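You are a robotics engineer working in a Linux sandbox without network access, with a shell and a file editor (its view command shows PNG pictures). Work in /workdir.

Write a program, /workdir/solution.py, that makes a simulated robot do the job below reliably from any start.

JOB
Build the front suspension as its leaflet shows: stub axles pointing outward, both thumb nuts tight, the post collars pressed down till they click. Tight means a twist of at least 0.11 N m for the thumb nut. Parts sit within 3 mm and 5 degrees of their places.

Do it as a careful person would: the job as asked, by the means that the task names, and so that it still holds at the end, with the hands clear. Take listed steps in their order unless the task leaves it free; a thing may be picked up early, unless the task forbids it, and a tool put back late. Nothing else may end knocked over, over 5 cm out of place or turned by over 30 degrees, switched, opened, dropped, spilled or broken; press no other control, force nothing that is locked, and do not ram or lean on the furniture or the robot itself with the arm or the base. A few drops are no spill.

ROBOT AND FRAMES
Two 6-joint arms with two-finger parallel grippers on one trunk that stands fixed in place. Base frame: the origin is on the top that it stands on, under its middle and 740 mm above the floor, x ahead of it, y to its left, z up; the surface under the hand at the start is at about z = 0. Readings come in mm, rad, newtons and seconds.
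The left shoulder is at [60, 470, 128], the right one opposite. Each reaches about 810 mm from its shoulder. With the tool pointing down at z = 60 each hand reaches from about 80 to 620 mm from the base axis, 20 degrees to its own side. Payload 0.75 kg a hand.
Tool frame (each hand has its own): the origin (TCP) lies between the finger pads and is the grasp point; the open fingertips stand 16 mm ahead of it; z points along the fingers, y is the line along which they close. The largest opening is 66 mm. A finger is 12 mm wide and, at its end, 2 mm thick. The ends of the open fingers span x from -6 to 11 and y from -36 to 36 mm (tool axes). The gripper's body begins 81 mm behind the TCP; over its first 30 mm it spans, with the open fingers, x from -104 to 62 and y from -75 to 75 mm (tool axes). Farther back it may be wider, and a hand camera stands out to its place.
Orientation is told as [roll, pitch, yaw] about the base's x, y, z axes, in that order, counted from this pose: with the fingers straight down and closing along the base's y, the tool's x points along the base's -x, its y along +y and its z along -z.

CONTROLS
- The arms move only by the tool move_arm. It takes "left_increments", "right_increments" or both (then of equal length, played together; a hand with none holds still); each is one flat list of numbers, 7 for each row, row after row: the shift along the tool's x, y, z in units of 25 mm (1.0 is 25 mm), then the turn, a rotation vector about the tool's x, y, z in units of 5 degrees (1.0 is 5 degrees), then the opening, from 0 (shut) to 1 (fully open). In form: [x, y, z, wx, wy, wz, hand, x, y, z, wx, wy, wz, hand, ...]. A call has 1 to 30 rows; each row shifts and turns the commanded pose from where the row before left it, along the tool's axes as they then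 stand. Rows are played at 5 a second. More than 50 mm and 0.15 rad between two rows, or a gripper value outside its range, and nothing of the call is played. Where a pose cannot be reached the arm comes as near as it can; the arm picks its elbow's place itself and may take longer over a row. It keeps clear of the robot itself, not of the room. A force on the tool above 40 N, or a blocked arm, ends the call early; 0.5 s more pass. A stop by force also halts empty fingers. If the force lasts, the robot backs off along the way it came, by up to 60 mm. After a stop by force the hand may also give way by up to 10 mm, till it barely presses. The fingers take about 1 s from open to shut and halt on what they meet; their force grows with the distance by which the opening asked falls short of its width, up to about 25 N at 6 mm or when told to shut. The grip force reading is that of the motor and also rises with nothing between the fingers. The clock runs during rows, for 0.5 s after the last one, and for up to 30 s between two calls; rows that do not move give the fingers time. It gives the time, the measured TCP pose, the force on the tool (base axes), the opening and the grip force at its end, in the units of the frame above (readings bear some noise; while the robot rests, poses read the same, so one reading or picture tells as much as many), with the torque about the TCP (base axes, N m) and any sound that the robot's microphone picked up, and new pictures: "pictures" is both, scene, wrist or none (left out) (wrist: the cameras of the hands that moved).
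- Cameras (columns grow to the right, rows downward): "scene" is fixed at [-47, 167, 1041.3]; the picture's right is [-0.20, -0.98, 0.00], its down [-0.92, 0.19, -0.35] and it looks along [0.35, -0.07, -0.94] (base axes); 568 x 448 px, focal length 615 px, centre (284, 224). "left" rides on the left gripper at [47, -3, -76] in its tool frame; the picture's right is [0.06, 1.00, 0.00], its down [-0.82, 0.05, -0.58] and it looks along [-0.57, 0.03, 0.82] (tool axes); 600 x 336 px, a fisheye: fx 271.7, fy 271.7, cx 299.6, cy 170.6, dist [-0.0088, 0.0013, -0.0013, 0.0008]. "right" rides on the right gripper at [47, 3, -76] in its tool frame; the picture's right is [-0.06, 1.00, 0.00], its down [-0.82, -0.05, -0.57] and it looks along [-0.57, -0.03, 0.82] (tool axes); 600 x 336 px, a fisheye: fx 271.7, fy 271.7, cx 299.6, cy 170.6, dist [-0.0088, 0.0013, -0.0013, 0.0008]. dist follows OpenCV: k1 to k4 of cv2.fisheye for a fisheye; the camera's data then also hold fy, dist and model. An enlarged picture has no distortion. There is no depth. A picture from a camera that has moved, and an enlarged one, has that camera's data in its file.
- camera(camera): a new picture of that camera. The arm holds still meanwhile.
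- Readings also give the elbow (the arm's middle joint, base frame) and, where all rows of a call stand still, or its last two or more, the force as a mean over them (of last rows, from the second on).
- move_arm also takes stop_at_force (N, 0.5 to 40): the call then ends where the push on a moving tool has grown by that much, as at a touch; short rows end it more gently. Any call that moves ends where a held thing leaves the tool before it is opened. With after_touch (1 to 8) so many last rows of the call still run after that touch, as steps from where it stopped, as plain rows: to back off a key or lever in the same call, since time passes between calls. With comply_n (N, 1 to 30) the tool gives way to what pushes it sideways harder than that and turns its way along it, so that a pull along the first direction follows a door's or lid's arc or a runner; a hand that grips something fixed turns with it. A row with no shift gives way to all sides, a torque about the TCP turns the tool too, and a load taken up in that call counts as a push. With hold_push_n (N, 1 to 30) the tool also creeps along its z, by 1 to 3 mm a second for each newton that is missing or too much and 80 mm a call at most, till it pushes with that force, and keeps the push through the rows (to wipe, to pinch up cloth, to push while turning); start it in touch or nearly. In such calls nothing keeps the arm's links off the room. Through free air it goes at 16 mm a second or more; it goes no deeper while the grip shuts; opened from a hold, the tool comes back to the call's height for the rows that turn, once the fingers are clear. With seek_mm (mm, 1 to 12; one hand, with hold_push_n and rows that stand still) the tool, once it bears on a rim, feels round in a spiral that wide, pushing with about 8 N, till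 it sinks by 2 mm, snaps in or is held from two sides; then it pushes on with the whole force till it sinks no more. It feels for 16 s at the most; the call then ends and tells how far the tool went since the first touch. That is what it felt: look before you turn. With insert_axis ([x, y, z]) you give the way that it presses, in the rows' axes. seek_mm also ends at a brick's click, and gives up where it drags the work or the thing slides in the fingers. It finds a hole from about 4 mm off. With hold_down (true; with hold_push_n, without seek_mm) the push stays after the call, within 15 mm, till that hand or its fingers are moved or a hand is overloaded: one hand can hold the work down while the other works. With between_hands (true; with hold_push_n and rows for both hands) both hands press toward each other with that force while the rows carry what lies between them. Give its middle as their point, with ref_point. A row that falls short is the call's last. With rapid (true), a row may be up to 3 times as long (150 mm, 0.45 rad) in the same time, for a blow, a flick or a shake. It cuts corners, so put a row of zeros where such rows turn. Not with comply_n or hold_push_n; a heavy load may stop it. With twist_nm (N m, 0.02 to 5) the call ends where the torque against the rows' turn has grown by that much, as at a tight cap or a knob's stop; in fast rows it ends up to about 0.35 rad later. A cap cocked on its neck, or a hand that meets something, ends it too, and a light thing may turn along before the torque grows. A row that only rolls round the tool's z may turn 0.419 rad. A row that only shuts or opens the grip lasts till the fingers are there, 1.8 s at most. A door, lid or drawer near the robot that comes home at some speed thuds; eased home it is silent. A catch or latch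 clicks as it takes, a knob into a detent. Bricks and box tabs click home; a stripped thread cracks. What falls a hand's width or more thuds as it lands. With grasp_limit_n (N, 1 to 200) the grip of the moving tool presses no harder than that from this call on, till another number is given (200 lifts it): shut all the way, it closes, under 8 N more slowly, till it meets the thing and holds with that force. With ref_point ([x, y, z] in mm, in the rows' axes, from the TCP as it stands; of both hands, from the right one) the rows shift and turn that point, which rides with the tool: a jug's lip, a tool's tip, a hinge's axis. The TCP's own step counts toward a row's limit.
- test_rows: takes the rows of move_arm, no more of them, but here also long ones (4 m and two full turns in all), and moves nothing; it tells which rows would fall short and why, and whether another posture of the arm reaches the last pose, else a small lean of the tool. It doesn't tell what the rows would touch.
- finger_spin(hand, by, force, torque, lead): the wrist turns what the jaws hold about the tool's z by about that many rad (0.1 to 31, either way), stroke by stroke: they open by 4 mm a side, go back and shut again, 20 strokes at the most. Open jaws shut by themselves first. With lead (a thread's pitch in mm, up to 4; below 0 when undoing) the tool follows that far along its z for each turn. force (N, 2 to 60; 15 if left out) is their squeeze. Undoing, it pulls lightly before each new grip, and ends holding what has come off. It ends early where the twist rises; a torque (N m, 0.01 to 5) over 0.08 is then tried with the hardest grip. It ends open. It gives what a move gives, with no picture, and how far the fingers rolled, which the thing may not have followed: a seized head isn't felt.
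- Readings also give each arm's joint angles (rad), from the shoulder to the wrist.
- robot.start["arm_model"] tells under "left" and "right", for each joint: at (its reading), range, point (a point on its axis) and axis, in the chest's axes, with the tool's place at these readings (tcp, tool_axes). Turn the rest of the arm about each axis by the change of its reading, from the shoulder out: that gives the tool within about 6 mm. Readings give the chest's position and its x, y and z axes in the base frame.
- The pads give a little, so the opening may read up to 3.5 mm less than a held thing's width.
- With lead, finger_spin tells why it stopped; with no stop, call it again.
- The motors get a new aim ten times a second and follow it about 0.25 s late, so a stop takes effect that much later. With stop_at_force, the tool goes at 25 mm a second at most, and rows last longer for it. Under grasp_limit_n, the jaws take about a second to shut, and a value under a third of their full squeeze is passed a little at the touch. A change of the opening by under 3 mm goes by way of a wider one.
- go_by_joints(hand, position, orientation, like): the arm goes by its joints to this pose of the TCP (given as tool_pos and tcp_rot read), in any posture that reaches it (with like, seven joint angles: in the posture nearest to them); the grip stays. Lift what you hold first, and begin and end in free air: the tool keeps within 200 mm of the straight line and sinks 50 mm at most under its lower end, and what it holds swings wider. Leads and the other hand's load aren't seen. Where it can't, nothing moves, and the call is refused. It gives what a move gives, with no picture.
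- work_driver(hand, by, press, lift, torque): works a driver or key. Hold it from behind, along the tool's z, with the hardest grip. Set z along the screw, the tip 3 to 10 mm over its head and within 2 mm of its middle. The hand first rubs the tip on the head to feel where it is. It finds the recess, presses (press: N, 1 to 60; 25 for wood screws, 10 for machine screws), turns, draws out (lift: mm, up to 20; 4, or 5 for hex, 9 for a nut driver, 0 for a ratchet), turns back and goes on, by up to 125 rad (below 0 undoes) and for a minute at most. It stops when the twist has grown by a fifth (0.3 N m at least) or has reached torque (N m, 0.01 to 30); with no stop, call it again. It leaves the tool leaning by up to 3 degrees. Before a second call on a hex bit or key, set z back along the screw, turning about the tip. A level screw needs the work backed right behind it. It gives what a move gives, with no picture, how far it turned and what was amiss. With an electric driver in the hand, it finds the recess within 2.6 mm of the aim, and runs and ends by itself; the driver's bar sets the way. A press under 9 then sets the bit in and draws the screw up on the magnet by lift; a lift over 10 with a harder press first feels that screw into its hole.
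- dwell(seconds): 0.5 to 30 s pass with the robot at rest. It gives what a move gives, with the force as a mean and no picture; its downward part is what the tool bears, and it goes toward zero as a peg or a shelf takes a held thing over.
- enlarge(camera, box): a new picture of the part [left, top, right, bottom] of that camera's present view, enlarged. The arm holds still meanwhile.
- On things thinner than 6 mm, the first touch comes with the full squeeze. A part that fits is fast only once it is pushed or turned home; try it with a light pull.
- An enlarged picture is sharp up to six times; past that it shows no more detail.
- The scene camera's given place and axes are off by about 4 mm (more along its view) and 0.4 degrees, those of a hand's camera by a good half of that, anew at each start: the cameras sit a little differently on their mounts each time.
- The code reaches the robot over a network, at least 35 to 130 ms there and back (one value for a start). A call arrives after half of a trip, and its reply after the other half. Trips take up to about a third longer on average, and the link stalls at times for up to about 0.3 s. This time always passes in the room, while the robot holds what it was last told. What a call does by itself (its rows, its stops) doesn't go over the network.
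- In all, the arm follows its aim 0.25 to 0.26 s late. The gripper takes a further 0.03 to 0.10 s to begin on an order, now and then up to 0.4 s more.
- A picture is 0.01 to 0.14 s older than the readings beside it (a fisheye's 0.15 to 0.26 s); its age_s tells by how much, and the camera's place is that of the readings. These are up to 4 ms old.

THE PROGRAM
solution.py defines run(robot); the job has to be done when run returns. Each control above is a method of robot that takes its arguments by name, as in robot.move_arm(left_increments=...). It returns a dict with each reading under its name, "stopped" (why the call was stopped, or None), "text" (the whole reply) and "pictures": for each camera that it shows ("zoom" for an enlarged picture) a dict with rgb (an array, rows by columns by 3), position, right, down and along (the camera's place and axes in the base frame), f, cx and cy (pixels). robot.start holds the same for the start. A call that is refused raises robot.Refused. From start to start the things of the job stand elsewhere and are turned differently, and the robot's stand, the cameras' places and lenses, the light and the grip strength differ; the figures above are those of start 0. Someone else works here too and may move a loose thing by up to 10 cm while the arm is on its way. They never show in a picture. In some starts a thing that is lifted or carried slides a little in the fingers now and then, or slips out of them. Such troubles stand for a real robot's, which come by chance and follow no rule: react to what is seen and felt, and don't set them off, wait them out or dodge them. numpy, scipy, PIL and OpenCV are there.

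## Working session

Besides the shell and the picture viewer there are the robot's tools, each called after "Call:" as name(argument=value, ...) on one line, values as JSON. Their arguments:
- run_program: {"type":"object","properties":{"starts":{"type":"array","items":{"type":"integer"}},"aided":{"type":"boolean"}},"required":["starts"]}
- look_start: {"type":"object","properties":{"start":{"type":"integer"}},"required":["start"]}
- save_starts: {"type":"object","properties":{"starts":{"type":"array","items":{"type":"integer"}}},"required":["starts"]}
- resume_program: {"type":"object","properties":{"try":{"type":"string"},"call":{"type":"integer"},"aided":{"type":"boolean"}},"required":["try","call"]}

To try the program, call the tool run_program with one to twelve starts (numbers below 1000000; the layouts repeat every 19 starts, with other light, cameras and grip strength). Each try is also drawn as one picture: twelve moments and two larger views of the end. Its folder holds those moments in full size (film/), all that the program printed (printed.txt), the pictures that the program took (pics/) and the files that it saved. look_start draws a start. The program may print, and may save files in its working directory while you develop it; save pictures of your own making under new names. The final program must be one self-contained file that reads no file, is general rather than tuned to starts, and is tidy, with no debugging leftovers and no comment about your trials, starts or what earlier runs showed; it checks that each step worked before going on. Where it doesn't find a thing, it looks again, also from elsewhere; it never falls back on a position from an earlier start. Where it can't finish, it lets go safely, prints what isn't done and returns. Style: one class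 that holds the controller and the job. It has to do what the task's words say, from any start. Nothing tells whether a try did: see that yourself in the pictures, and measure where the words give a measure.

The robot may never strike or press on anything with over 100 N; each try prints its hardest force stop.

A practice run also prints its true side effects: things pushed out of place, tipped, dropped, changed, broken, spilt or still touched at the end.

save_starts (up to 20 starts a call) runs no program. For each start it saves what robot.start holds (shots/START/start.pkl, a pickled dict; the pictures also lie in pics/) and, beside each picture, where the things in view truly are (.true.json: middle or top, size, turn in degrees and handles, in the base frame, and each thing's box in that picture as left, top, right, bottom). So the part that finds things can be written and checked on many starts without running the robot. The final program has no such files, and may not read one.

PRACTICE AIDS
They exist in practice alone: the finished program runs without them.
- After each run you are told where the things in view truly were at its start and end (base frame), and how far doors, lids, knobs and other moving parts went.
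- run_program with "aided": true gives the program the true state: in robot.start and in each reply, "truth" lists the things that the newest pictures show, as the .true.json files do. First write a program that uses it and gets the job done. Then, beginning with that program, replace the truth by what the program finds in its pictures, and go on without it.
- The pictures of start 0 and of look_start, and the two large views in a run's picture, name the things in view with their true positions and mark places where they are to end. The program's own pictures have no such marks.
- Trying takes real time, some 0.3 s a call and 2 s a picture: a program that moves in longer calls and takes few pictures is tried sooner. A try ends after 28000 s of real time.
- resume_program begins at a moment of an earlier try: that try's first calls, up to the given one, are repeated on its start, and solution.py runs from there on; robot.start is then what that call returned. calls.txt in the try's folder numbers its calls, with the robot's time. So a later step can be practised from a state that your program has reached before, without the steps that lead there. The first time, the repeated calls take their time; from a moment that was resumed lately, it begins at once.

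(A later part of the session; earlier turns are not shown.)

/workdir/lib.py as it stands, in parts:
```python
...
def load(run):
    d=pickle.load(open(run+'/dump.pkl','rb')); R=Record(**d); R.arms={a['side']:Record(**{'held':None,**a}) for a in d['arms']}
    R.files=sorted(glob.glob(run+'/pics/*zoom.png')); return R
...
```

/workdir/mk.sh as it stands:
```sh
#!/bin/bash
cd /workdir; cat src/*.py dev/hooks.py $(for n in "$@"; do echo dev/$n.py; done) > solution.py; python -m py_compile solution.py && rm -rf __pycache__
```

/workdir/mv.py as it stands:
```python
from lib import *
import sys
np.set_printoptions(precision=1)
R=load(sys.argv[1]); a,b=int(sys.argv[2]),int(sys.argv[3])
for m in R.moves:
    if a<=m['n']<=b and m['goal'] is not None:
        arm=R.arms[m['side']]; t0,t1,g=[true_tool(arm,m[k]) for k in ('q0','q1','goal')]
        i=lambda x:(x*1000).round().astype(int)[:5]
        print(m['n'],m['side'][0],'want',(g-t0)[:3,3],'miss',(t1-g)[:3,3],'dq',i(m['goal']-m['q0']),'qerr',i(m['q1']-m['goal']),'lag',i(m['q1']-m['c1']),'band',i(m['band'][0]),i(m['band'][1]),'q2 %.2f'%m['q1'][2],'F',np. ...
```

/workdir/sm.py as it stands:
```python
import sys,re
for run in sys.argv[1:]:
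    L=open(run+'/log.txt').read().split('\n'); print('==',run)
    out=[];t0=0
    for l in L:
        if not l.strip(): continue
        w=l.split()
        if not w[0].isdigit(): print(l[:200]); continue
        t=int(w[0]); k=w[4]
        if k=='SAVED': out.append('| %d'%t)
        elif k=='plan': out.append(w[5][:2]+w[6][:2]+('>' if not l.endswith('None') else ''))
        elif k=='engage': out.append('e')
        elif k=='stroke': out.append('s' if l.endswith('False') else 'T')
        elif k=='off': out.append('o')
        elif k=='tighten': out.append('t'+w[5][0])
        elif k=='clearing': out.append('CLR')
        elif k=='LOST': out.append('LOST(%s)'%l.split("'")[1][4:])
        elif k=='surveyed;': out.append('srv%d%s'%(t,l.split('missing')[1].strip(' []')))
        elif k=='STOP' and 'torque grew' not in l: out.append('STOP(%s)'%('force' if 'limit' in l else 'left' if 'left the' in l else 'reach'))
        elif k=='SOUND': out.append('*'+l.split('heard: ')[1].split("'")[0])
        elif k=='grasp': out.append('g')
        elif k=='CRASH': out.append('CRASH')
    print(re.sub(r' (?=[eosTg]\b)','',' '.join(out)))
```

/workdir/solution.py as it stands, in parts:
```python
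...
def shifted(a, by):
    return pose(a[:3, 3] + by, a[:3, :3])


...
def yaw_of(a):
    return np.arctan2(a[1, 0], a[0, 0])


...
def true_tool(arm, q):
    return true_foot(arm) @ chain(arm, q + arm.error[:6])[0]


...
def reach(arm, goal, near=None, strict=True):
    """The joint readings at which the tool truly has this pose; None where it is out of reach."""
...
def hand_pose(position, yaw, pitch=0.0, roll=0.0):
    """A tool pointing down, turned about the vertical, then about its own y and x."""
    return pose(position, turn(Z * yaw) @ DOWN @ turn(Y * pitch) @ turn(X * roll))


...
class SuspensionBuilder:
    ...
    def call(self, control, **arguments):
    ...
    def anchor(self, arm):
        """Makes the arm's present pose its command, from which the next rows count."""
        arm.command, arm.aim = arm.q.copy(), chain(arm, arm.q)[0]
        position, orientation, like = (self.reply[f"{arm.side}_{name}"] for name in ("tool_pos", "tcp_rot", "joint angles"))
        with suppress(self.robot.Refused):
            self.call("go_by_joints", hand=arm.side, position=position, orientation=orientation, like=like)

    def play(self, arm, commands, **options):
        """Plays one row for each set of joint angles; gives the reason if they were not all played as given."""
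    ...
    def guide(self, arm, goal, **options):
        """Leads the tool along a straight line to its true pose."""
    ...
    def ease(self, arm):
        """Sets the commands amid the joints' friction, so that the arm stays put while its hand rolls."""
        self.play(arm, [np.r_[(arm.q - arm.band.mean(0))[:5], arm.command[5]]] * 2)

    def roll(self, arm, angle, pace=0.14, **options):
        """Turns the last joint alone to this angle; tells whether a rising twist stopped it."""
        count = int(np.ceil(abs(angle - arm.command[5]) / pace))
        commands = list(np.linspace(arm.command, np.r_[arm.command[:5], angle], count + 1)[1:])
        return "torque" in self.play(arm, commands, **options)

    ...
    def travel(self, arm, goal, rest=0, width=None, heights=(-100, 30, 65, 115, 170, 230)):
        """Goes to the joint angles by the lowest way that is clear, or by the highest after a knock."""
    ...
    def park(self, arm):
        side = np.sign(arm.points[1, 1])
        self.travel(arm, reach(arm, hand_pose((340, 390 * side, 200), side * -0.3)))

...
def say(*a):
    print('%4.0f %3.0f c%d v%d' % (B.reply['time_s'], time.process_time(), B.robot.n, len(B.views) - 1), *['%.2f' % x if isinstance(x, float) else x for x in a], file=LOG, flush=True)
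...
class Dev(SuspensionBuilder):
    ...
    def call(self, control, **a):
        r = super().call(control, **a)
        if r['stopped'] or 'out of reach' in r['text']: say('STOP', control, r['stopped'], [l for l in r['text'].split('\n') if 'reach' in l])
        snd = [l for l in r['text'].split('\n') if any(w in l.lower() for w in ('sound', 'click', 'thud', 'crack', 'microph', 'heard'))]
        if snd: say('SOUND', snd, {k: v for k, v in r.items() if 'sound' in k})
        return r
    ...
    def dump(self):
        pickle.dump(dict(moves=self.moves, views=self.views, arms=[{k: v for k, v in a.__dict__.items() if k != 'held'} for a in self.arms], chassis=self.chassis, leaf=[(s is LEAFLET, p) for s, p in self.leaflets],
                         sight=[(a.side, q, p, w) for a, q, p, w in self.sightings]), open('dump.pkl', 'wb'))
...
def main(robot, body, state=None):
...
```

```bash
cd /workdir; python sm.py runs/026_start58 runs/026_start64; grep -n -A70 "tighten" runs/026_start64/log.txt | cut -c1-200 | head -150
```

```text
== runs/026_start58
srv242 | 242 riblge | 304 riblge | 352 lowige | 403 lowige | 457 lestge | 510 ristge | 561 kispge | 621 kisp>g kispge | 702 upwige | 746 upwige | 791 crbrge | 838 thnuge tlsssssssssT | 1110 thnuge trsoooooooosoooos LOST(thumb nut is not on its screw) srv1364 thnuge trsssoosssssssssss troosossssssssooos trossosssosssossos | 2284 fobuge | 2332 buplge | 2386 pocoge *snap | 2434 pocoge *snap
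== runs/026_start64
srv294 | 294 CLR lest>g CLR bupl>g riblge | 404 riblge | 453 lowi>g lowige | 538 lowige | 586 lest>g lestge | 662 ristge | 708 kispge | 764 kisp>g kispge | 846 upwige | 887 upwige | 928 crbrge | 976 thnuge tlsssssssssT | 1246 thnuge troosssossssoossss trsossossoooooosss trsoossossooooossT | 1992 fobuge | 2046 buplge | 2097 pocogee *snap | 2163 pocoge *snap
191:1028 143 c591 v121 tighten left 0.00
192-1037 143 c598 v121 pinch [0.13 0.65 8.72] 14.60 [ -1.  -1.  17.  -4. -11.   0.   2.  43.  28.  -0.  -4.   6.]
193-1045 143 c599 v121 stroke 0 [-0.49 -0.09  7.38] -2.09 14.60 False
194-1058 143 c606 v121 pinch [ 0.2  -0.02  9.99] 14.60 [ -1.  -1.  17.  -4. -11.   0.   2.  43.  28.  -0.  -4.   6.]
195-1064 143 c607 v121 stroke 1 [-0.1  -0.13  9.48] -2.09 14.60 False
196-1080 143 c616 v121 pinch [0.56 0.89 6.94] 14.60 [ -1.  -1.  17.  -4. -11.   0.   2.  43.  28.  -0.  -4.   6.]
197-1088 143 c617 v121 stroke 2 [-1.2  -0.1   6.19] -2.09 14.60 False
198-1099 143 c623 v121 pinch [-0.07 -0.46  6.7 ] 14.50 [ -1.  -1.  17.  -4. -11.   0.   2.  43.  28.  -0.  -4.   6.]
199-1106 143 c624 v121 stroke 3 [0.62 0.05 6.41] -2.09 14.50 False
200-1122 143 c633 v121 pinch [0.13 0.12 9.01] 14.60 [ -1.  -1.  17.  -4. -11.   0.   2.  43.  28.  -0.  -4.   6.]
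201-1128 143 c634 v121 stroke 4 [-0.29 -0.22  8.48] -2.09 14.60 False
202-1144 144 c643 v121 pinch [ 0.    0.09 10.3 ] 14.60 [ -1.  -1.  17.  -4. -11.   0.   2.  43.  28.  -0.  -4.   6.]
203-1150 144 c644 v121 stroke 5 [-0.1  -0.03  9.78] -2.09 14.60 False
204-1166 144 c653 v121 pinch [0.31 0.35 9.42] 14.60 [ -1.  -1.  17.  -4. -11.   0.   2.  43.  28.  -0.  -4.   6.]
205-1173 144 c654 v121 stroke 6 [-0.49 -0.2   8.79] -2.09 14.60 False
206-1188 144 c663 v121 pinch [0.37 0.73 9.94] 14.60 [ -1.  -1.  17.  -4. -11.   0.   2.  43.  28.  -0.  -4.   6.]
207-1195 144 c664 v121 stroke 7 [-0.99 -0.07  9.46] -2.10 14.60 False
208-1208 144 c671 v121 pinch [0.33 0.73 8.61] 14.60 [ -1.  -1.  17.  -4. -11.   0.   2.  43.  28.  -0.  -4.   6.]
209-1217 144 c672 v121 stroke 8 [-0.73 -0.02  8.26] -2.09 14.60 False
210-1233 144 c681 v121 pinch [0.69 1.49 7.16] 14.60 [ -1.  -1.  17.  -4. -11.   0.   2.  43.  28.  -0.  -4.   6.]
211-1234 144 c682 v121 STOP move_arm stopped in row 4 (left hand): the torque grew by the amount asked; the commanded pose is now the measured one []
212-1238 144 c684 v121 STOP move_arm stopped in row 5 (left hand): the torque grew by the amount asked; the commanded pose is now the measured one []
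213-1241 144 c686 v121 STOP move_arm stopped in row 5 (left hand): the torque grew by the amount asked; the commanded pose is now the measured one []
214-1241 144 c687 v121 stroke 9 [1.39 0.65 6.85] 1.42 14.60 True
215-1246 144 c692 v122 check thumb nut 0.41 143.03 [ 0.24  0.02  0.44  0.46 -0.7   0.8 ] [0.4  0.41] 0.40
216-1246 144 c692 v122 SAVED
217-1246 145 c692 v122 plan thumb nut [203.45 218.95   0.  ] left 0.84 8.00 None
218-1252 145 c695 v123 inspect thumb nut 0.35 [ 1.46 -0.16 -0.97] [-0.56 -1.06 -0.26  0.02  0.06  0.59]
219-1261 145 c701 v123 grasp 14.60 [-0.41 -0.89  0.58  0.04 -0.03  0.21] 33.40
220-1264 146 c704 v124 grip thumb nut 0.37 105.70 [-0.55 -0.    0.34  0.04  0.44 -0.01] 14.60 0.37 0.24
221-1270 146 c707 v125 chassis 0.76 361.40 [ 0.22  0.02  0.13 -0.05 -0.08 -0.01]
222-1273 147 c710 v126 grip thumb nut 0.38 106.67 [ 0.15 -0.04 -0.02 -0.15  0.49 -0.  ] 14.60 0.38 0.26
223-1281 147 c715 v126 engage 0 0 [-0.68 -0.21  0.39]
224-1282 147 c716 v126 sink 5 [ 0.05 -0.51 -3.96] [8.36, -11.0, 3.88]
225-1284 147 c717 v126 sink 2 [ 0.17 -0.78  0.04] [-6.83, 9.77, 2.1]
226-1288 147 c722 v127 check thumb nut 0.37 146.78 [0.44 0.09 0.68 0.26 0.94 0.3 ] [0.37 0.37] 0.11
227-1298 148 c726 v128 chassis 0.76 601.85 [ 0.02  0.27  0.09 -0.02  0.07 -0.05]
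228:1298 148 c726 v128 tighten right 0.06
229-1304 148 c730 v128 off [-0.26  0.4   5.42]
230-1309 148 c734 v128 off [-1.58 -1.94  3.49]
231-1314 148 c738 v128 pinch [-0.48  0.12  6.64] 14.60 [ -3.  11. -10.  -4.  -3.  -2.   2.  60.  14.   2.   9.   0.]
232-1320 148 c739 v128 stroke 2 [ 0.03 -0.28  8.63] -2.09 14.60 False
233-1333 148 c746 v128 pinch [-0.14  0.27  6.01] 14.60 [ -3.  11. -10.  -4.  -3.  -2.   2.  60.  14.   2.   9.   0.]
234-1341 148 c748 v128 stroke 3 [ 0.18 -0.34  6.71] -2.09 14.60 False
235-1356 148 c757 v128 pinch [-0.03  0.37  8.94] 14.60 [ -3.  11. -10.  -4.  -3.  -2.   2.  60.  14.   2.   9.   0.]
236-1364 148 c759 v128 stroke 4 [-0.1  -0.47 10.11] -2.09 14.60 False
237-1378 148 c766 v128 off [-1.26 -0.77  5.46]
238-1384 148 c771 v128 pinch [-0.44  0.5   7.43] 14.50 [ -3.  11. -10.  -4.  -3.  -2.   2.  60.  14.   2.   9.   0.]
239-1392 148 c773 v128 stroke 6 [ 0.53 -0.16  8.2 ] -2.10 14.50 False
240-1403 148 c779 v128 pinch [-0.09  0.6   8.19] 14.50 [ -3.  11. -10.  -4.  -3.  -2.   2.  60.  14.   2.   9.   0.]
241-1411 148 c781 v128 stroke 7 [ 0.25 -0.14 10.36] -2.10 14.50 False
242-1425 148 c789 v128 pinch [-0.82  0.16  4.32] 14.50 [ -3.  11. -10.  -4.  -3.  -2.   2.  60.  14.   2.   9.   0.]
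243-1433 149 c791 v128 stroke 8 [ 0.2  -0.16  7.41] -2.10 14.50 False
244-1445 149 c797 v128 pinch [0.2  0.63 8.09] 14.50 [ -3.  11. -10.  -4.  -3.  -2.   2.  60.  14.   2.   9.   0.]
245-1452 149 c799 v128 stroke 9 [ 1.1  -0.03  8.77] -2.10 14.50 False
246-1466 149 c806 v128 off [ 0.14  2.07 11.59]
247-1470 149 c809 v128 off [0.13 0.41 4.72]
248-1477 149 c815 v128 pinch [-0.39  1.25  7.81] 14.50 [ -3.  11. -10.  -4.  -3.  -2.   2.  60.  14.   2.   9.   0.]
249-1484 149 c817 v128 stroke 12 [ 1.22  0.15 11.99] -2.10 14.50 False
250-1500 149 c826 v128 pinch [-0.75  1.99  8.59] 14.50 [ -3.  11. -10.  -4.  -3.  -2.   2.  60.  14.   2.   9.   0.]
251-1509 149 c828 v128 stroke 13 [ 2.01 -0.23 12.57] -2.11 14.50 False
252-1524 149 c837 v128 pinch [-0.58  0.5   7.29] 14.50 [ -3.  11. -10.  -4.  -3.  -2.   2.  60.  14.   2.   9.   0.]
253-1525 149 c838 v128 STOP move_arm stopped in row 3 (right hand): the torque grew by the amount asked; the commanded pose is now the measured one []
254-1528 149 c840 v128 STOP move_arm stopped in row 5 (right hand): the torque grew by the amount asked; the commanded pose is now the measured one []
255-1533 149 c842 v128 STOP move_arm stopped in row 10 (right hand): the torque grew by the amount asked; the commanded pose is now the measured one []
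256-1534 149 c843 v128 stroke 14 [-4.75  2.65  7.  ] 1.53 13.80 False
257-1544 149 c852 v128 pinch [0.06 0.41 8.41] 14.50 [ -3.  11. -10.  -4.  -3.  -2.   2.  60.  14.   2.   9.   0.]
258-1551 149 c853 v128 stroke 15 [ 0.37 -0.48 11.69] -2.09 14.50 False
259-1562 150 c859 v129 check thumb nut 0.36 143.54 [-0.31 -0.41  5.24 -0.56 -0.41  0.19] [0.1  0.36] 0.36
260-1566 150 c862 v130 chassis 0.76 606.13 [-0.06  0.35  0.16  0.03  0.03 -0.09]
261:1566 150 c862 v130 tighten right 0.06
262-1576 150 c870 v130 pinch [ 0.27 -0.04 12.15] 14.60 [-3. 10. -4. -2. -7.  1.  2. 60. 16.  2.  3.  4.]
263-1582 150 c871 v130 stroke 0 [-0.45 -0.16 10.26] -2.09 14.60 False
264-1596 150 c878 v130 off [-0.68  0.5  12.28]
265-1600 150 c882 v130 pinch [ 0.14 -0.74  7.49] 14.60 [-3. 10. -4. -2. -7.  1.  2. 60. 16.  2.  3.  4.]
266-1607 150 c883 v130 stroke 2 [-0.48 -0.49  8.88] -2.10 14.60 False
267-1620 150 c890 v130 pinch [-0.66  0.78  9.16] 14.50 [-3. 10. -4. -2. -7.  1.  2. 60. 16.  2.  3.  4.]
268-1626 150 c891 v130 stroke 3 [ 1.1  -0.8   9.33] -2.10 14.50 False
269-1640 150 c898 v130 off [-0.09 -0.44 12.97]
270-1647 150 c904 v130 pinch [-0.13  0.31  9.17] 14.60 [-3. 10. -4. -2. -7.  1.  2. 60. 16.  2.  3.  4.]
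271-1654 150 c905 v130 stroke 5 [ 0.08 -0.64 10.05] -2.10 14.60 False
272-1670 151 c914 v130 pinch [0.05 0.18 9.48] 14.50 [-3. 10. -4. -2. -7.  1.  2. 60. 16.  2.  3.  4.]
273-1676 151 c915 v130 stroke 6 [ 0.4  -0.01 10.76] -2.09 14.50 False
274-1690 151 c922 v130 off [-0.38 -0.73 11.39]
275-1695 151 c926 v130 off [-0.15 -0.72 10.88]
276-1699 151 c929 v130 off [-0.86 -0.66 10.39]
277-1704 151 c933 v130 off [-0.12 -0.83 11.08]
278-1706 151 c935 v130 off [-0.56 -0.64 10.49]
279-1712 151 c939 v130 off [-0.95 -0.23 12.38]
280-1717 151 c944 v130 pinch [-0.53  0.37  9.45] 14.60 [-3. 10. -4. -2. -7.  1.  2. 60. 16.  2.  3.  4.]
281-1724 151 c945 v130 stroke 13 [ 0.55 -0.61  9.95] -2.10 14.60 False
282-1740 151 c954 v130 pinch [-0.24  0.15 10.49] 14.60 [-3. 10. -4. -2. -7.  1.  2. 60. 16.  2.  3.  4.]
283-1747 151 c955 v130 stroke 14 [ 0.1  -0.49 12.45] -2.10 14.60 False
284-1763 151 c964 v130 pinch [-0.03  0.4   8.87] 14.50 [-3. 10. -4. -2. -7.  1.  2. 60. 16.  2.  3.  4.]
285-1770 151 c965 v130 stroke 15 [ 0.17 -0.29  8.17] -2.10 14.50 False
286-1781 152 c971 v131 check thumb nut 0.34 143.74 [ 0.31 -0.57  5.03  0.06 -0.08  0.43] [0.12 0.34] 0.33
287-1784 152 c974 v132 chassis 0.75 605.83 [-0.11  0.08  0.2  -0.02  0.08 -0.1 ]
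288:1784 152 c974 v132 tighten right 0.06
289-1792 152 c980 v132 pinch [ 0.34 -0.92 11.22] 14.60 [ -2.  10. -10.  -2.  -6. -10.   3.  60.  14.   2.   8.  -1.]
290-1800 152 c982 v132 stroke 0 [-0.65 -0.05  9.3 ] -2.11 14.60 False
291-1813 152 c989 v132 off [-0.61  0.82 10.72]
292-1816 152 c991 v132 off [ 0.16 -0.   10.71]
293-1823 152 c997 v132 pinch [-0.01  0.79  9.51] 14.60 [ -2.  10. -10.  -2.  -6. -10.   3.  60.  14.   2.   8.  -1.]
294-1831 152 c999 v132 stroke 3 [ 0.51 -0.14 12.57] -2.10 14.60 False
295-1844 152 c1006 v132 pinch [ 0.96 -1.19  9.01] 14.60 [ -2.  10. -10.  -2.  -6. -10.   3.  60.  14.   2.   8.  -1.]
296-1852 152 c1008 v132 stroke 4 [-1.18  0.05  9.41] -2.10 14.60 False
297-1862 152 c1013 v132 off [ 0.26  0.   10.61]
298-1870 152 c1019 v132 pinch [-0.78  0.54  9.01] 14.50 [ -2.  10. -10.  -2.  -6. -10.   3.  60.  14.   2.   8.  -1.]
299-1877 152 c1021 v132 stroke 6 [ 0.8  -0.23  9.7 ] -2.10 14.50 False
300-1893 152 c1030 v132 pinch [-0.14 -1.01  5.74] 14.60 [ -2.  10. -10.  -2.  -6. -10.   3.  60.  14.   2.   8.  -1.]
301-1900 152 c1032 v132 stroke 7 [-0.34 -0.38  6.93] -2.11 14.60 False
302-1914 153 c1039 v132 off [ 0.34 -0.23 11.82]
303-1917 153 c1041 v132 off [ 0.02 -0.54 11.33]
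304-1919 153 c1043 v132 off [ 0.12 -0.63 10.33]
305-1924 153 c1047 v132 off [-1.42  0.51 10.33]
306-1930 153 c1051 v132 off [ 1.22  1.13 20.47]
307-1937 153 c1057 v132 pinch [0.17 0.81 8.31] 14.50 [ -2.  10. -10.  -2.  -6. -10.   3.  60.  14.   2.   8.  -1.]
308-1944 153 c1059 v132 stroke 13 [ 1.1  -0.2   8.01] -2.10 14.50 False
309-1958 153 c1067 v132 pinch [ 0.08 -1.26  6.93] 14.60 [ -2.  10. -10.  -2.  -6. -10.   3.  60.  14.   2.   8.  -1.]
310-1966 153 c1069 v132 stroke 14 [-0.52 -0.41  9.91] -2.10 14.60 False
311-1981 153 c1078 v132 pinch [-0.19  0.5   7.93] 14.60 [ -2.  10. -10.  -2.  -6. -10.   3.  60.  14.   2.   8.  -1.]
312-1982 153 c1079 v132 STOP move_arm stopped in row 2 (right hand): the torque grew by the amount asked; the commanded pose is now the measured one []
313-1984 153 c1081 v132 STOP move_arm stopped in row 4 (right hand): the torque grew by the amount asked; the commanded pose is now the measured one []
314-1986 153 c1083 v132 STOP move_arm stopped in row 4 (right hand): the torque grew by the amount asked; the commanded pose is now the measured one []
315-1987 153 c1084 v132 stroke 15 [-0.37  0.66  7.51] 1.95 14.80 True
316-1992 153 c1089 v133 check thumb nut 0.34 144.37 [-0.07 -0.21  4.81  0.49 -0.23 -0.23] [0.11 0.34] 0.34
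317-1992 153 c1089 v133 SAVED
318-1992 154 c1089 v133 plan foam bumper [419.1  376.21   0.  ] left 0.75 0.00 None
319-2003 154 c1093 v134 inspect foam bumper 0.65 [-0.01  0.02 -0.19] [ 0.27  0.1   0.26 -0.01  0.07  0.12]
320-2014 154 c1100 v134 grasp 41.10 [ 1.2   0.91 -1.22 -0.15  0.35 -0.09] 32.80
321-2017 154 c1103 v135 grip foam bumper 0.64 303.95 [ 0.16 -0.02 -0.33  0.11 -0.35  0.  ] 41.10 0.64 0.64
322-2024 155 c1106 v136 chassis 0.76 162.44 [-0.12 -0.19  0.04 -0.    0.02  0.02]
323-2027 155 c1109 v137 grip foam bumper 0.65 303.58 [ 0.05 -0.01 -0.14 -0.13  0.33  0.03] 41.10 0.65 0.66
324-2034 155 c1114 v137 engage 0 0 [-0.67  0.12  1.77 -0.43  0.12  1.94]
325-2036 155 c1115 v137 sink 5 [-0.02  0.33 -5.05 -0.1   0.33 -4.78] [0.54, -0.95, 3.52]
326-2041 155 c1116 v137 sink 2 [-0.03  0.42 -0.18 -0.1   0.42  0.01] [2.77, -4.48, 10.7]
327-2046 156 c1121 v138 check foam bumper 0.63 373.49 [ 0.08  0.62 -0.29 -0.33  0.31 -0.15] [0.63 0.63] 0.61
328-2046 156 c1121 v138 SAVED
329-2046 157 c1121 v138 plan bumper plate [410.07 220.21   0.  ] left 0.00 0.00 None
330-2055 157 c1124 v139 inspect bumper plate 0.64 [ 0.14 -1.82 -0.33] [-0.07 -0.01  0.65  0.01  0.04 -0.18]
331-2065 157 c1131 v139 grasp 19.20 [-0.58 -0.83 -1.33  0.13 -0.08 -0.06] 33.10
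332-2068 157 c1134 v140 grip bumper plate 0.65 374.75 [ 0.26 -0.06 -0.36  0.11  0.45  0.01] 19.00 0.65 0.65
333-2075 158 c1137 v141 chassis 0.72 207.37 [-0.09 -0.01  0.02 -0.06  0.04 -0.07]
334-2078 158 c1140 v142 grip bumper plate 0.59 369.79 [ 0.11  0.06 -0.27 -0.03  0.24  0.06] 19.00 0.59 0.61
335-2086 158 c1145 v142 engage 0 0 [ 0.33 -0.42  3.1   0.28 -0.42  3.25]
336-2087 158 c1146 v142 sink 5 [ 0.5  -0.64 -2.38  0.53 -0.64 -1.98] [0.81, -1.84, 4.62]
337-2089 158 c1147 v142 sink 8 [ 0.43 -0.61 -6.78  0.43 -0.61 -6.38] [1.2, -1.34, 5.31]
338-2092 158 c1148 v142 sink 2 [ 0.32 -0.23  0.93  0.17 -0.22  1.22] [1.19, -1.99, 6.74]
339-2097 159 c1153 v143 check bumper plate 0.51 456.64 [-0.28  0.22  0.76  0.13  0.38  0.34] [0.51 0.51] 0.39
340-2097 159 c1153 v143 SAVED
```

```bash
cd /workdir; export OMP_NUM_THREADS=1; python mv.py runs/026_start64 692 800; sed -n 726,760p runs/026_start64/calls.txt | cut -c1-260
```

```text
693 l want [-183.4  185.6  -58.8] miss [ 0.9 -5.   4.6] dq [ 211 -824 1454 -156 -682] qerr [  2   0 -18   4   8] lag [ 1 -2 -4  4  6] band [-1 -1 14 -4 -6] [ 2 43 22  0 -2] q2 2.27 F [ 0.1 -0.9  5.8]
696 l want [ -1.5   3.7 -35.3] miss [ 2.  -4.3  3.3] dq [   3   76   59  -21 -123] qerr [  0   0 -14   1   4] lag [ 0 -2 -6  3  7] band [ 0 -1  8 -3 -4] [ 2 43 19  3  3] q2 2.31 F [ 0.8 -1.2  4.9]
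697 l want [-2.   4.3 -3.3] miss [ 0.9 -2.   0.7] dq [ 0  0 14 -1 -4] qerr [ 0  0 -3 -2 -5] lag [ 1 -1  0  1  0] band [ 0 -1  2 -3 -3] [ 2 43 17  3  6] q2 2.32 F [ 0.1 -1.9  4.3]
698 l want [-0.9  2.  -0.7] miss [ 0.  -0.2 -0.2] dq [0 0 3 2 5] qerr [-2  2 -2  4  1] lag [ 1  1 -1  1 -3] band [ 1 -1  1 -3 -4] [ 3 43 16  2  2] q2 2.33 F [-0.6  0.2  1.2]
699 l want [ -0.    0.2 -11.1] miss [ 0.7 -0.7  0.3] dq [  2  28  16 -12 -44] qerr [ 0  3 -5 -2  5] lag [ 0  2 -6  1  7] band [ 0 -1  0 -1 -3] [ 2 43 16  3  3] q2 2.34 F [ 0.1 -1.7  5.4]
700 l want [-0.7  0.7 -0.3] miss [ 0.3 -0.5 -0.5] dq [ 0 -3  5  2 -5] qerr [ 1  4 -2 -2  0] lag [ 1 18 -3 -2  3] band [ 0 -1  0 -1 -3] [ 2 43 16  3  3] q2 2.34 F [ 1.8 -4.3  0.1]
702 l want [-0.  0. 24.] miss [ 1.3 -1.2  4.3] dq [ -1 -61 -31  15  91] qerr [ -2 -16   2  -2  -5] lag [ 0 27 18 -2 -9] band [ 0 -1  0 -1 -3] [ 2 43 16  3  3] q2 2.31 F [ 0.2  0.1 -6.8]
705 l want [ 182.9 -235.9   76.6] miss [ 0.3  0.8 -5.8] dq [ -165   896 -1677   180   708] qerr [-1  7  5  1 -2] lag [ 0  3 22 -1 -9] band [ 0 -4  0 -2 -7] [ 2 37 17  3  1] q2 0.64 F [-12.8  17.3  -4.6]
708 l want [-5.4  8.   2. ] miss [ 0.9  0.1 -7.2] dq [  0 -79 142  -1 -74] qerr [ -1  23 -20  -1  15] lag [ -2  62 -18   2  16] band [-1  0  1 -1 -8] [ 1 38 20  3  1] q2 0.76 F [ 14.5 -20.2   3.9]
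711 l want [-0.8 -0.2  2. ] miss [-0.2 -0.6 -4.2] dq [  0 -33  56   4 -50] qerr [ 0 12 -9  2  6] lag [ -1  57 -14   0  13] band [-1  3 -5 -1 -5] [ 1 44 18  2  7] q2 0.80 F [ 13.2 -18.8   2.9]
712 l want [0.2 0.6 3.7] miss [-0.3  0.2 -3. ] dq [  0 -12  11  -2  -8] qerr [ 0  6 -2  2  3] lag [  1  56 -12   5  13] band [ -1   5 -10  -1  -4] [ 1 50 15  3 10] q2 0.81 F [  8.2 -13.5   0.7]
713 l want [ 0.3 -0.2  3. ] miss [ 1.3  0.7 -2.6] dq [ 0 -6  2 -2 -3] qerr [ 0  2  5 -7 -6] lag [-1 56 -6 -3  6] band [ -1   7 -11   0  -3] [ 1 54 15  4 12] q2 0.82 F [ 11.4 -17.4   2.9]
714 l want [-1.3 -0.7  2.6] miss [1.2 0.1 5.6] dq [ 0 -2 -5  7  6] qerr [ -1  -1 -15  -4  12] lag [-2 54  0 -5  7] band [-1  7 -8 -2 -5] [ 1 55 16  0  8] q2 0.80 F [ 1.3 -2.7 -3.7]
715 l want [-1.2 -0.1 -5.6] miss [-0.6 -0.1 -2.1] dq [  1   1  15   4 -12] qerr [ -1  -3  13   6 -12] lag [-3 45  6  2 -1] band [-2  7 -8 -4  1] [ 1 54 16 -1 11] q2 0.83 F [ 12.1 -17.2   2.5]
716 l want [ 0.6  0.1 -5.4] miss [ 0.  -0.4  1. ] dq [  1   3  12  -6 -13] qerr [ 0 -5  6  1 -7] lag [-2 27  4  3 -2] band [-2  7 -2  0 -1] [ 1 54 19  2  5] q2 0.84 F [  7.7 -10.2   3.5]
717 l want [-0.   0.4 -4.5] miss [ 0.1 -0.7  2. ] dq [ 0  5  6 -1 -5] qerr [ 0 -3 -1  0 -2] lag [-2  5 -3  2  3] band [-2  7 -2  0 -1] [ 1 54 19  2  5] q2 0.85 F [-9.4 14.4  0.3]
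720 l want [-0.   0.  11.9] miss [ 0.7 -0.9  2.2] dq [  0   0 -40   0  40] qerr [ 0 -1 -5  1 -1] lag [ 0 29 14  1 -2] band [-2  7 -2  0 -1] [ 1 54 19  2  5] q2 0.80 F [-6.4  7.1 -4.3]
723 l want [-41.8 403.7  79. ] miss [-1.6 -1.5  9.4] dq [-708 -953 1102  -14   28] qerr [  7 -23  -9  -1   7] lag [  8  31 -12   0   5] band [-2  7 -3  0 -2] [ 1 54 16  2  5] q2 1.89 F [ 8.6 -2.9  2.1]
724 r want [ 46.9 377.3 -88.9] miss [-1.4  0.4  3.6] dq [  681  1084 -1258    -1   221] qerr [ 2 -8  2  2  1] lag [-2  3 17  1 -4] band [-4 10 -5 -5 -5] [ 2 60 15 -1  6] q2 0.66 F [-11.6 -17.5  -4. ]
727 r want [ 1.5 -0.3 -9.1] miss [ 0.2  0.7 -1.3] dq [ -2   5  21  -2 -22] qerr [ -1   8 -11   3   6] lag [  1  14 -16   3  12] band [-3  6 -4 -4 -4] [ 2 58 16  0  6] q2 0.67 F [2.3 3.4 4. ]
728 r want [ -0.2  -0.7 -12.7] miss [-0.3 -0.1  1.4] dq [  0 -14  68  -3 -57] qerr [ 0 -1 -3  1  4] lag [ -1  59 -13   3  14] band [ -3  11 -10  -4  -3] [ 2 60 14  2  9] q2 0.73 F [13.9 19.2  2.1]
729 r want [ 0.3  0.1 -1.4] miss [-0.5 -0.  -0.8] dq [ 0  1  3 -1 -4] qerr [ 1 -4  9  0 -7] lag [-1 52 -1  2  2] band [ -3  11 -10  -4  -3] [ 2 60 14  2  9] q2 0.75 F [12.7 19.3  2.5]
731 r want [ 0.3 -0.6  2.6] miss [-0.2  1.2  1.4] dq [ -1   2 -13   1  14] qerr [ 1 -5  4  2 -8] lag [  2  23  18  -2 -11] band [ -3  11 -10  -4  -3] [ 2 60 14  2  9] q2 0.74 F [-1.8 -1.6 -1.8]
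732 r want [ 0.2 -1.2 -1.4] miss [0.3 0.7 1.9] dq [-1  5 -4 -2  8] qerr [ 0 -1 -4  0  0] lag [ 2  9  9  2 -3] band [ -3  11 -10  -4  -3] [ 2 60 14  2  9] q2 0.73 F [ -8.1 -10.5  -1.7]
733 r want [-0.3 -0.7 -1.9] miss [-1.5 -1.7 -4.6] dq [0 1 4 0 0] qerr [ 0  1 14  0 -2] lag [ 2 12  7  2 -3] band [ -3  11 -10  -4  -3] [ 2 60 14  2  9] q2 0.75 F [3.3 6.  4.4]
735 r want [1.5 1.6 4.5] miss [-0.5 -0.1  0.8] dq [ -1   0 -14   0   3] qerr [-1 -2  0  5  2] lag [ 1 35 14  2 -1] band [ -3  11 -10  -4  -3] [ 2 60 14  2  9] q2 0.74 F [ 1.6  1.3 -1.6]
743 r want [-0.2 -0.4 -2.6] miss [-0.  -0.8 -1.1] dq [ 3  4  2 -7  0] qerr [-2 -4 12  2 -8] lag [-4 15  2  4 -2] band [ -3  11 -10  -4  -3] [ 2 60 14  2  9] q2 0.75 F [4.  5.5 3.5]
752 r want [-0.8 -0.5  0.5] miss [0.4 0.2 1.3] dq [  2   9 -18  -4  21] qerr [ 0 -3  1  0 -3] lag [-3  8 15  1 -6] band [ -3  11 -10  -4  -3] [ 2 60 14  2  9] q2 0.74 F [-10.3 -17.4  -4.1]
753 r want [-0.4 -0.2 -1.3] miss [0.3 0.7 1.3] dq [ 0  3 -1  0  3] qerr [ 0 -1 -3  0 -1] lag [-2 10 11 -1 -4] band [ -3  11 -10  -4  -3] [ 2 60 14  2  9] q2 0.73 F [-10.9 -15.4  -3.5]
754 r want [-0.3 -0.7 -1.3] miss [-0.6  0.1 -0.7] dq [0 1 3 0 1] qerr [ 1  3 -3  1  4] lag [ 0 14 -5 -1  1] band [ -3  11 -10  -4  -3] [ 2 60 14  2  9] q2 0.73 F [-0.8 -1.6  2.5]
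763 r want [-0.2  0.2 -3.2] miss [0.  0.4 2.1] dq [ 1  9 -6 -1  4] qerr [ 0 -3 -1  2  0] lag [-3  7 13  3 -3] band [ -3  11 -10  -4  -3] [ 2 60 14  2  9] q2 0.74 F [ -9.5 -13.9  -2.5]
764 r want [-0.  -0.4 -2.1] miss [0.3 0.5 1.4] dq [ 0  3  1 -2  0] qerr [ 0 -1 -4  0  1] lag [-3 10  6  2 -2] band [ -3  11 -10  -4  -3] [ 2 60 14  2  9] q2 0.73 F [ -9.2 -13.7  -2.2]
765 r want [-0.3 -0.5 -1.4] miss [-0.6 -0.7 -2. ] dq [ 0  1  4  0 -1] qerr [ 0  0  7 -1 -2] lag [-2 11 -1  1 -2] band [ -3  11 -10  -4  -3] [ 2 60 14  2  9] q2 0.74 F [-0.7 -2.8  2. ]
767 r want [1.2 0.5 2.5] miss [0.7 0.9 2.9] dq [ 0  0 -9 -2  3] qerr [ 0 -1 -8 -1  2] lag [ 2 34  5  1 -1] band [ -3  11 -10  -4  -3] [ 2 60 14  2  9] q2 0.73 F [4.  7.4 1.8]
768 r want [-0.7 -0.9 -2.9] miss [ 0.2  0.1 -0.3] dq [ 0  1  8  1 -2] qerr [ 0 -1  2  0 -3] lag [ 1 30 -8 -1  6] band [ -3  11 -10  -4  -3] [ 2 60 14  2  9] q2 0.74 F [-1.2 -0.6 -0.1]
785 r want [ 0.2 -0.2 -3.5] miss [ 1.2 -0.4  1.3] dq [  2  24 -34  -6  30] qerr [-2 -5  6 -1 -7] lag [-5  5 19  0 -9] band [ -3  11 -10  -4  -3] [ 2 60 14  2  9] q2 0.74 F [-10.8 -16.5  -4.3]
786 r want [-1.2  0.4 -1.3] miss [-0.6  0.3  0.8] dq [ 2  5 -6  1  7] qerr [ 0 -4  5  3 -4] lag [-3  6 18 -1 -7] band [ -3  11 -10  -4  -3] [ 2 60 14  2  9] q2 0.74 F [-10.6 -18.2  -3.9]
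726 1298.2 s enlarge
727 1300.0 s move_arm
728 1301.8 s move_arm
729 1303.2 s move_arm
730 1304.2 s move_arm
731 1305.6 s move_arm
732 1307.0 s move_arm
733 1308.4 s move_arm
734 1309.4 s move_arm
735 1310.8 s move_arm
736 1311.8 s move_arm
737 1313.0 s move_arm
738 1313.8 s move_arm
739 1320.4 s move_arm
740 1321.4 s move_arm
741 1322.4 s move_arm
742 1329.0 s move_arm
743 1330.4 s move_arm
744 1331.4 s move_arm
745 1332.4 s move_arm
746 1333.2 s move_arm
747 1339.8 s move_arm
748 1340.6 s move_arm
749 1341.6 s move_arm
750 1342.5 s move_arm
751 1349.4 s move_arm
752 1350.8 s move_arm
753 1352.2 s move_arm
754 1353.5 s move_arm
755 1354.5 s move_arm
756 1355.7 s move_arm
757 1356.5 s move_arm
758 1363.2 s move_arm
759 1364.0 s move_arm
760 1365.0 s move_arm
```

```bash
cd /workdir; cat dev/x_nut2.py; cat lib.py; cat dev/x_nut.py | head -60
```

```text
def body(b):
    arm = b.arms[0]; step = b.steps[11]; seat = b.seat_of(step); E5 = np.eye(6)[5]
    def show(tag):
        t = true_tool(arm, arm.q)
        say(tag, 'pos', apply(inv(seat) @ t, arm.grip[:3, 3]), 'q5 %.3f' % arm.q[5], 'lag', ((arm.q - arm.command) * 1000).round(), 'T', b.reply['left_torque'][2], arm.width, b.reply['left_gripper_force'])
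        return norm(apply(inv(seat) @ t, arm.grip[:3, 3])[:2])
    def roll(by, n, **o):
        return b.play(arm, [arm.command + E5 * by * k / n for k in range(1, n + 1)] + [arm.command + E5 * by] * 1, **o)
    def ease():
        b.play(arm, [np.r_[(arm.q - arm.band.mean(0))[:5], arm.command[5]]] * 2)
    sense = -1
    ease(); b.set_opening(arm, 0, grasp_limit_n=200); show('shut'); b.look(arm, surround(NUT, seat, 6))
    for tw in (0.02, 0.04, 0.06, 0.08, 0.1, 0.12, 0.14, 0.16, 0.18, 0.2, 0.23, 0.26, 0.3):
        done = roll(sense * 0.5, 20, twist_nm=tw)
        if show('tw %.2f' % tw) > 3: break
        b.look(arm, surround(NUT, seat, 6))
    b.save()
def run(robot): main(robot, body, '/workdir/runs/018_start35/st/440.pkl')
import os,glob,pickle,json
os.environ.setdefault('OMP_NUM_THREADS','1')
open('/workdir/tmp/all.py','w').write(_s:=''.join(open(f).read() for f in sorted(glob.glob('/workdir/src/*.py')))); exec(compile(_s,'/workdir/tmp/all.py','exec'))
from PIL import Image
np.set_printoptions(precision=2,suppress=True,linewidth=220)
def loadpic(f):
    d=json.load(open(f.replace('.png','.json')));d['rgb']=np.array(Image.open(f).convert('RGB'));return d
def load(run):
    d=pickle.load(open(run+'/dump.pkl','rb')); R=Record(**d); R.arms={a['side']:Record(**{'held':None,**a}) for a in d['arms']}
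    R.files=sorted(glob.glob(run+'/pics/*zoom.png')); return R
def getview(R,k):
    p=loadpic(R.files[k]); v=view_of(p); m=R.views[k]; v.rgb=p['rgb']; v.arm=R.arms[m['side']]; v.q=m['q']; v.meta=m
    v.fingers=fingers_at(inv(true_mount(v.arm)),m['width']); v.camera=true_tool(v.arm,v.q)@true_mount(v.arm); return v
def draw(v,items,scale=2):
    im=cv2.resize(v.rgb,None,fx=scale,fy=scale,interpolation=cv2.INTER_CUBIC)
    for k,it in enumerate(items):
        sh,pl=it[:2]; oth=it[2] if len(it)>2 else ()
        seen,px,n,w=trace(v,sh,pl,oth)
        for p,ww in zip((px+0.5)*scale-0.5,w):
            if ww>0.1: cv2.circle(im,(int(round(p[0])),int(round(p[1]))),0 if scale<2 else 1,[(0,255,0),(255,0,255),(0,255,255),(255,255,0)][k%4],-1)
    return im
def engage(self, arm, tool):
    holes = apply(arm.grip, arm.held.kind.shape.holes)
    self.guide(arm, shifted(tool, Z * 6), speed=8, rest=2)
    self.guide(arm, shifted(tool, Z * 3), speed=8, rest=2)
    self.steer(arm, shifted(tool, Z * 2.5), holes, 0.4, 1.2, tries=4)
    say('before', apply(true_tool(arm, arm.q), holes) - apply(tool, holes), 'grip', twist_of(arm.grip)[:3], 'tilt', np.degrees(tilt_of(true_tool(arm, arm.q) @ pose(rotation=DOWN))))
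    self.save()
    self.guide(arm, shifted(tool, -Z * 5), speed=3, rest=2, free=False)
    say('after', apply(true_tool(arm, arm.q), holes) - apply(tool, holes), self.reply[arm.side + '_mean force'])
    self.look(arm, surround(NUT, true_tool(arm, arm.q) @ arm.grip, 8))
    return True
def tighten(self, arm, step, tool):
    self.save()
    for k in range(4):
        r = self.call('finger_spin', hand=arm.side, by=6.3, force=15, torque=0.13, lead=0.8)
        say(r['text'].replace('\n', ' | ')[:900] if k == 0 else r['text'].split('\n')[0:2], {k: v for k, v in r.items() if not k.startswith(('left', 'right', 'text', 'pic', 'chest'))})
        say(miss_of(true_tool(arm, arm.q), tool) * [1, 1, 1, 57, 57, 57], arm.width, arm.q)
        self.look(arm, surround(NUT, self.seat_of(step) @ pose(Z * 6), 10))
Dev.engage, Dev.tighten = engage, tighten
def body(b):
    b.do(b.steps[11])
def run(robot): main(robot, body, '/workdir/runs/014_start35/st/308.pkl')
```

```bash
cd /workdir; export OMP_NUM_THREADS=1; cp solution.py tmp/sol_026.py; python - <<'E'
from lib import *
R=load('runs/026_start64')
for m in R.moves:
    if m['n'] in (724,729): print(m['q1'], true_tool(R.arms['right'],m['q1'])[:3,3])
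print(R.chassis[:3,3], np.degrees(yaw_of(R.chassis)))
E
cat > dev/x_fric.py <<'E'
def body(b):
    for arm in b.arms: b.anchor(arm)
    b.park(b.arms[0]); arm = b.arms[1]
    q = reach(arm, hand_pose((370, -20, 130), 0.9))
    say('q', q)
    b.travel(arm, q, rest=3)
    rec = []
    def log(tag):
        rec.append((tag, arm.command.copy(), arm.q.copy(), b.reply['right_force'], b.reply['right_torque'], b.reply.get('right_mean force')))
    def step(j, d, tag):
        c = arm.command.copy(); c[j] += d; b.play(arm, [c]); log(tag)
    log('0')
    for j in (1, 2):
        for d, n in ((-0.005, 12), (0.005, 16), (-0.005, 16), (0.005, 8)):
            for _ in range(n): step(j, d, 'j%d' % j)
    for _ in range(3): b.call('dwell', seconds=2); log('dwell')
    for k, dz in enumerate((-15, 15, -15, 15)):
        b.guide(arm, shifted(true_tool(arm, arm.q), Z * dz), speed=8, rest=2); log('move%d' % dz)
        if k > 1: b.ease(arm); log('ease')
        b.call('dwell', seconds=2); log('dwell')
        for a in (2.1, 0, -2.1, 0, 2.1, 0):
            b.roll(arm, a); log('roll')
    pickle.dump(rec, open('rec.pkl', 'wb'))
def run(robot): main(robot, body)
E
./mk.sh x_fric
```

```text
[ 0.96  0.8   0.66 -0.    1.65  2.1 ] [380.26 -13.83 125.59]
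[ 0.96  0.8   0.75 -0.    1.57  2.1 ] [381.27 -13.89 101.81]
[365.76  10.1    0.  ] -0.249631677962065
```

Call:
run_program(starts=[64])

```text
start 64: the program ran to its end; ended at 205 s after 145 calls; force stops 0; side effects: none; picture: runs/027_start64/film.png
truly, at the start (base frame, mm): riser block middle [269.0, 125.0, 4.0], turned 120.0 degrees; lower wishbone middle [455.0, -39.0, 23.0], turned -99.0 degrees; left steering block middle [386.0, -70.0, 9.0], turned -114.0 degrees; kingpin spring middle [307.0, 303.0, 6.0], turned -159.0 degrees; upper wishbone middle [314.0, 204.0, 4.0], turned 122.0 degrees; riser block middle [165.0, -27.0, 4.0], turned -48.0 degrees; lower wishbone middle [171.0, -168.0, 23.0], turned 160.0 degrees; right steering block middle [326.0, -135.0, 9.0], turned -89.0 degrees; kingpin spring middle [300.0, -84.0, 6.0], turned 12.0 degrees; upper wishbone middle [347.0, -244.0, 4.0], turned -89.0 degrees; cross brace middle [441.0, -183.0, 4.0], turned -158.0 degrees; foam bumper middle [418.0, 379.0, 11.0], turned -150.0 degrees; bumper plate middle [394.0, 130.0, 4.0], turned -3.0 degrees; thumb nut middle [203.0, 217.0, 6.0], turned -65.0 degrees; post collar middle [220.0, 91.0, 5.0], turned 143.0 degrees; thumb nut middle [235.0, -100.0, 6.0], turned -89.0 degrees
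truly, at the end (base frame, mm): riser block middle [269.0, 125.0, 4.0], turned 120.0 degrees; lower wishbone middle [455.0, -39.0, 23.0], turned -99.0 degrees; left steering block middle [386.0, -70.0, 9.0], turned -114.0 degrees; kingpin spring middle [307.0, 303.0, 6.0], turned -159.0 degrees; upper wishbone middle [314.0, 204.0, 4.0], turned 122.0 degrees; riser block middle [165.0, -27.0, 4.0], turned -48.0 degrees; lower wishbone middle [171.0, -168.0, 23.0], turned 160.0 degrees; right steering block middle [326.0, -135.0, 9.0], turned -89.0 degrees; kingpin spring middle [300.0, -84.0, 6.0], turned 12.0 degrees; upper wishbone middle [347.0, -244.0, 4.0], turned -89.0 degrees; cross brace middle [441.0, -183.0, 4.0], turned -158.0 degrees; foam bumper middle [418.0, 379.0, 11.0], turned -150.0 degrees; bumper plate middle [394.0, 130.0, 4.0], turned -3.0 degrees; thumb nut middle [203.0, 217.0, 6.0], turned -65.0 degrees; post collar middle [220.0, 91.0, 5.0], turned 143.0 degrees; thumb nut middle [235.0, -100.0, 6.0], turned -89.0 degrees
wall 152 cpu 1
```

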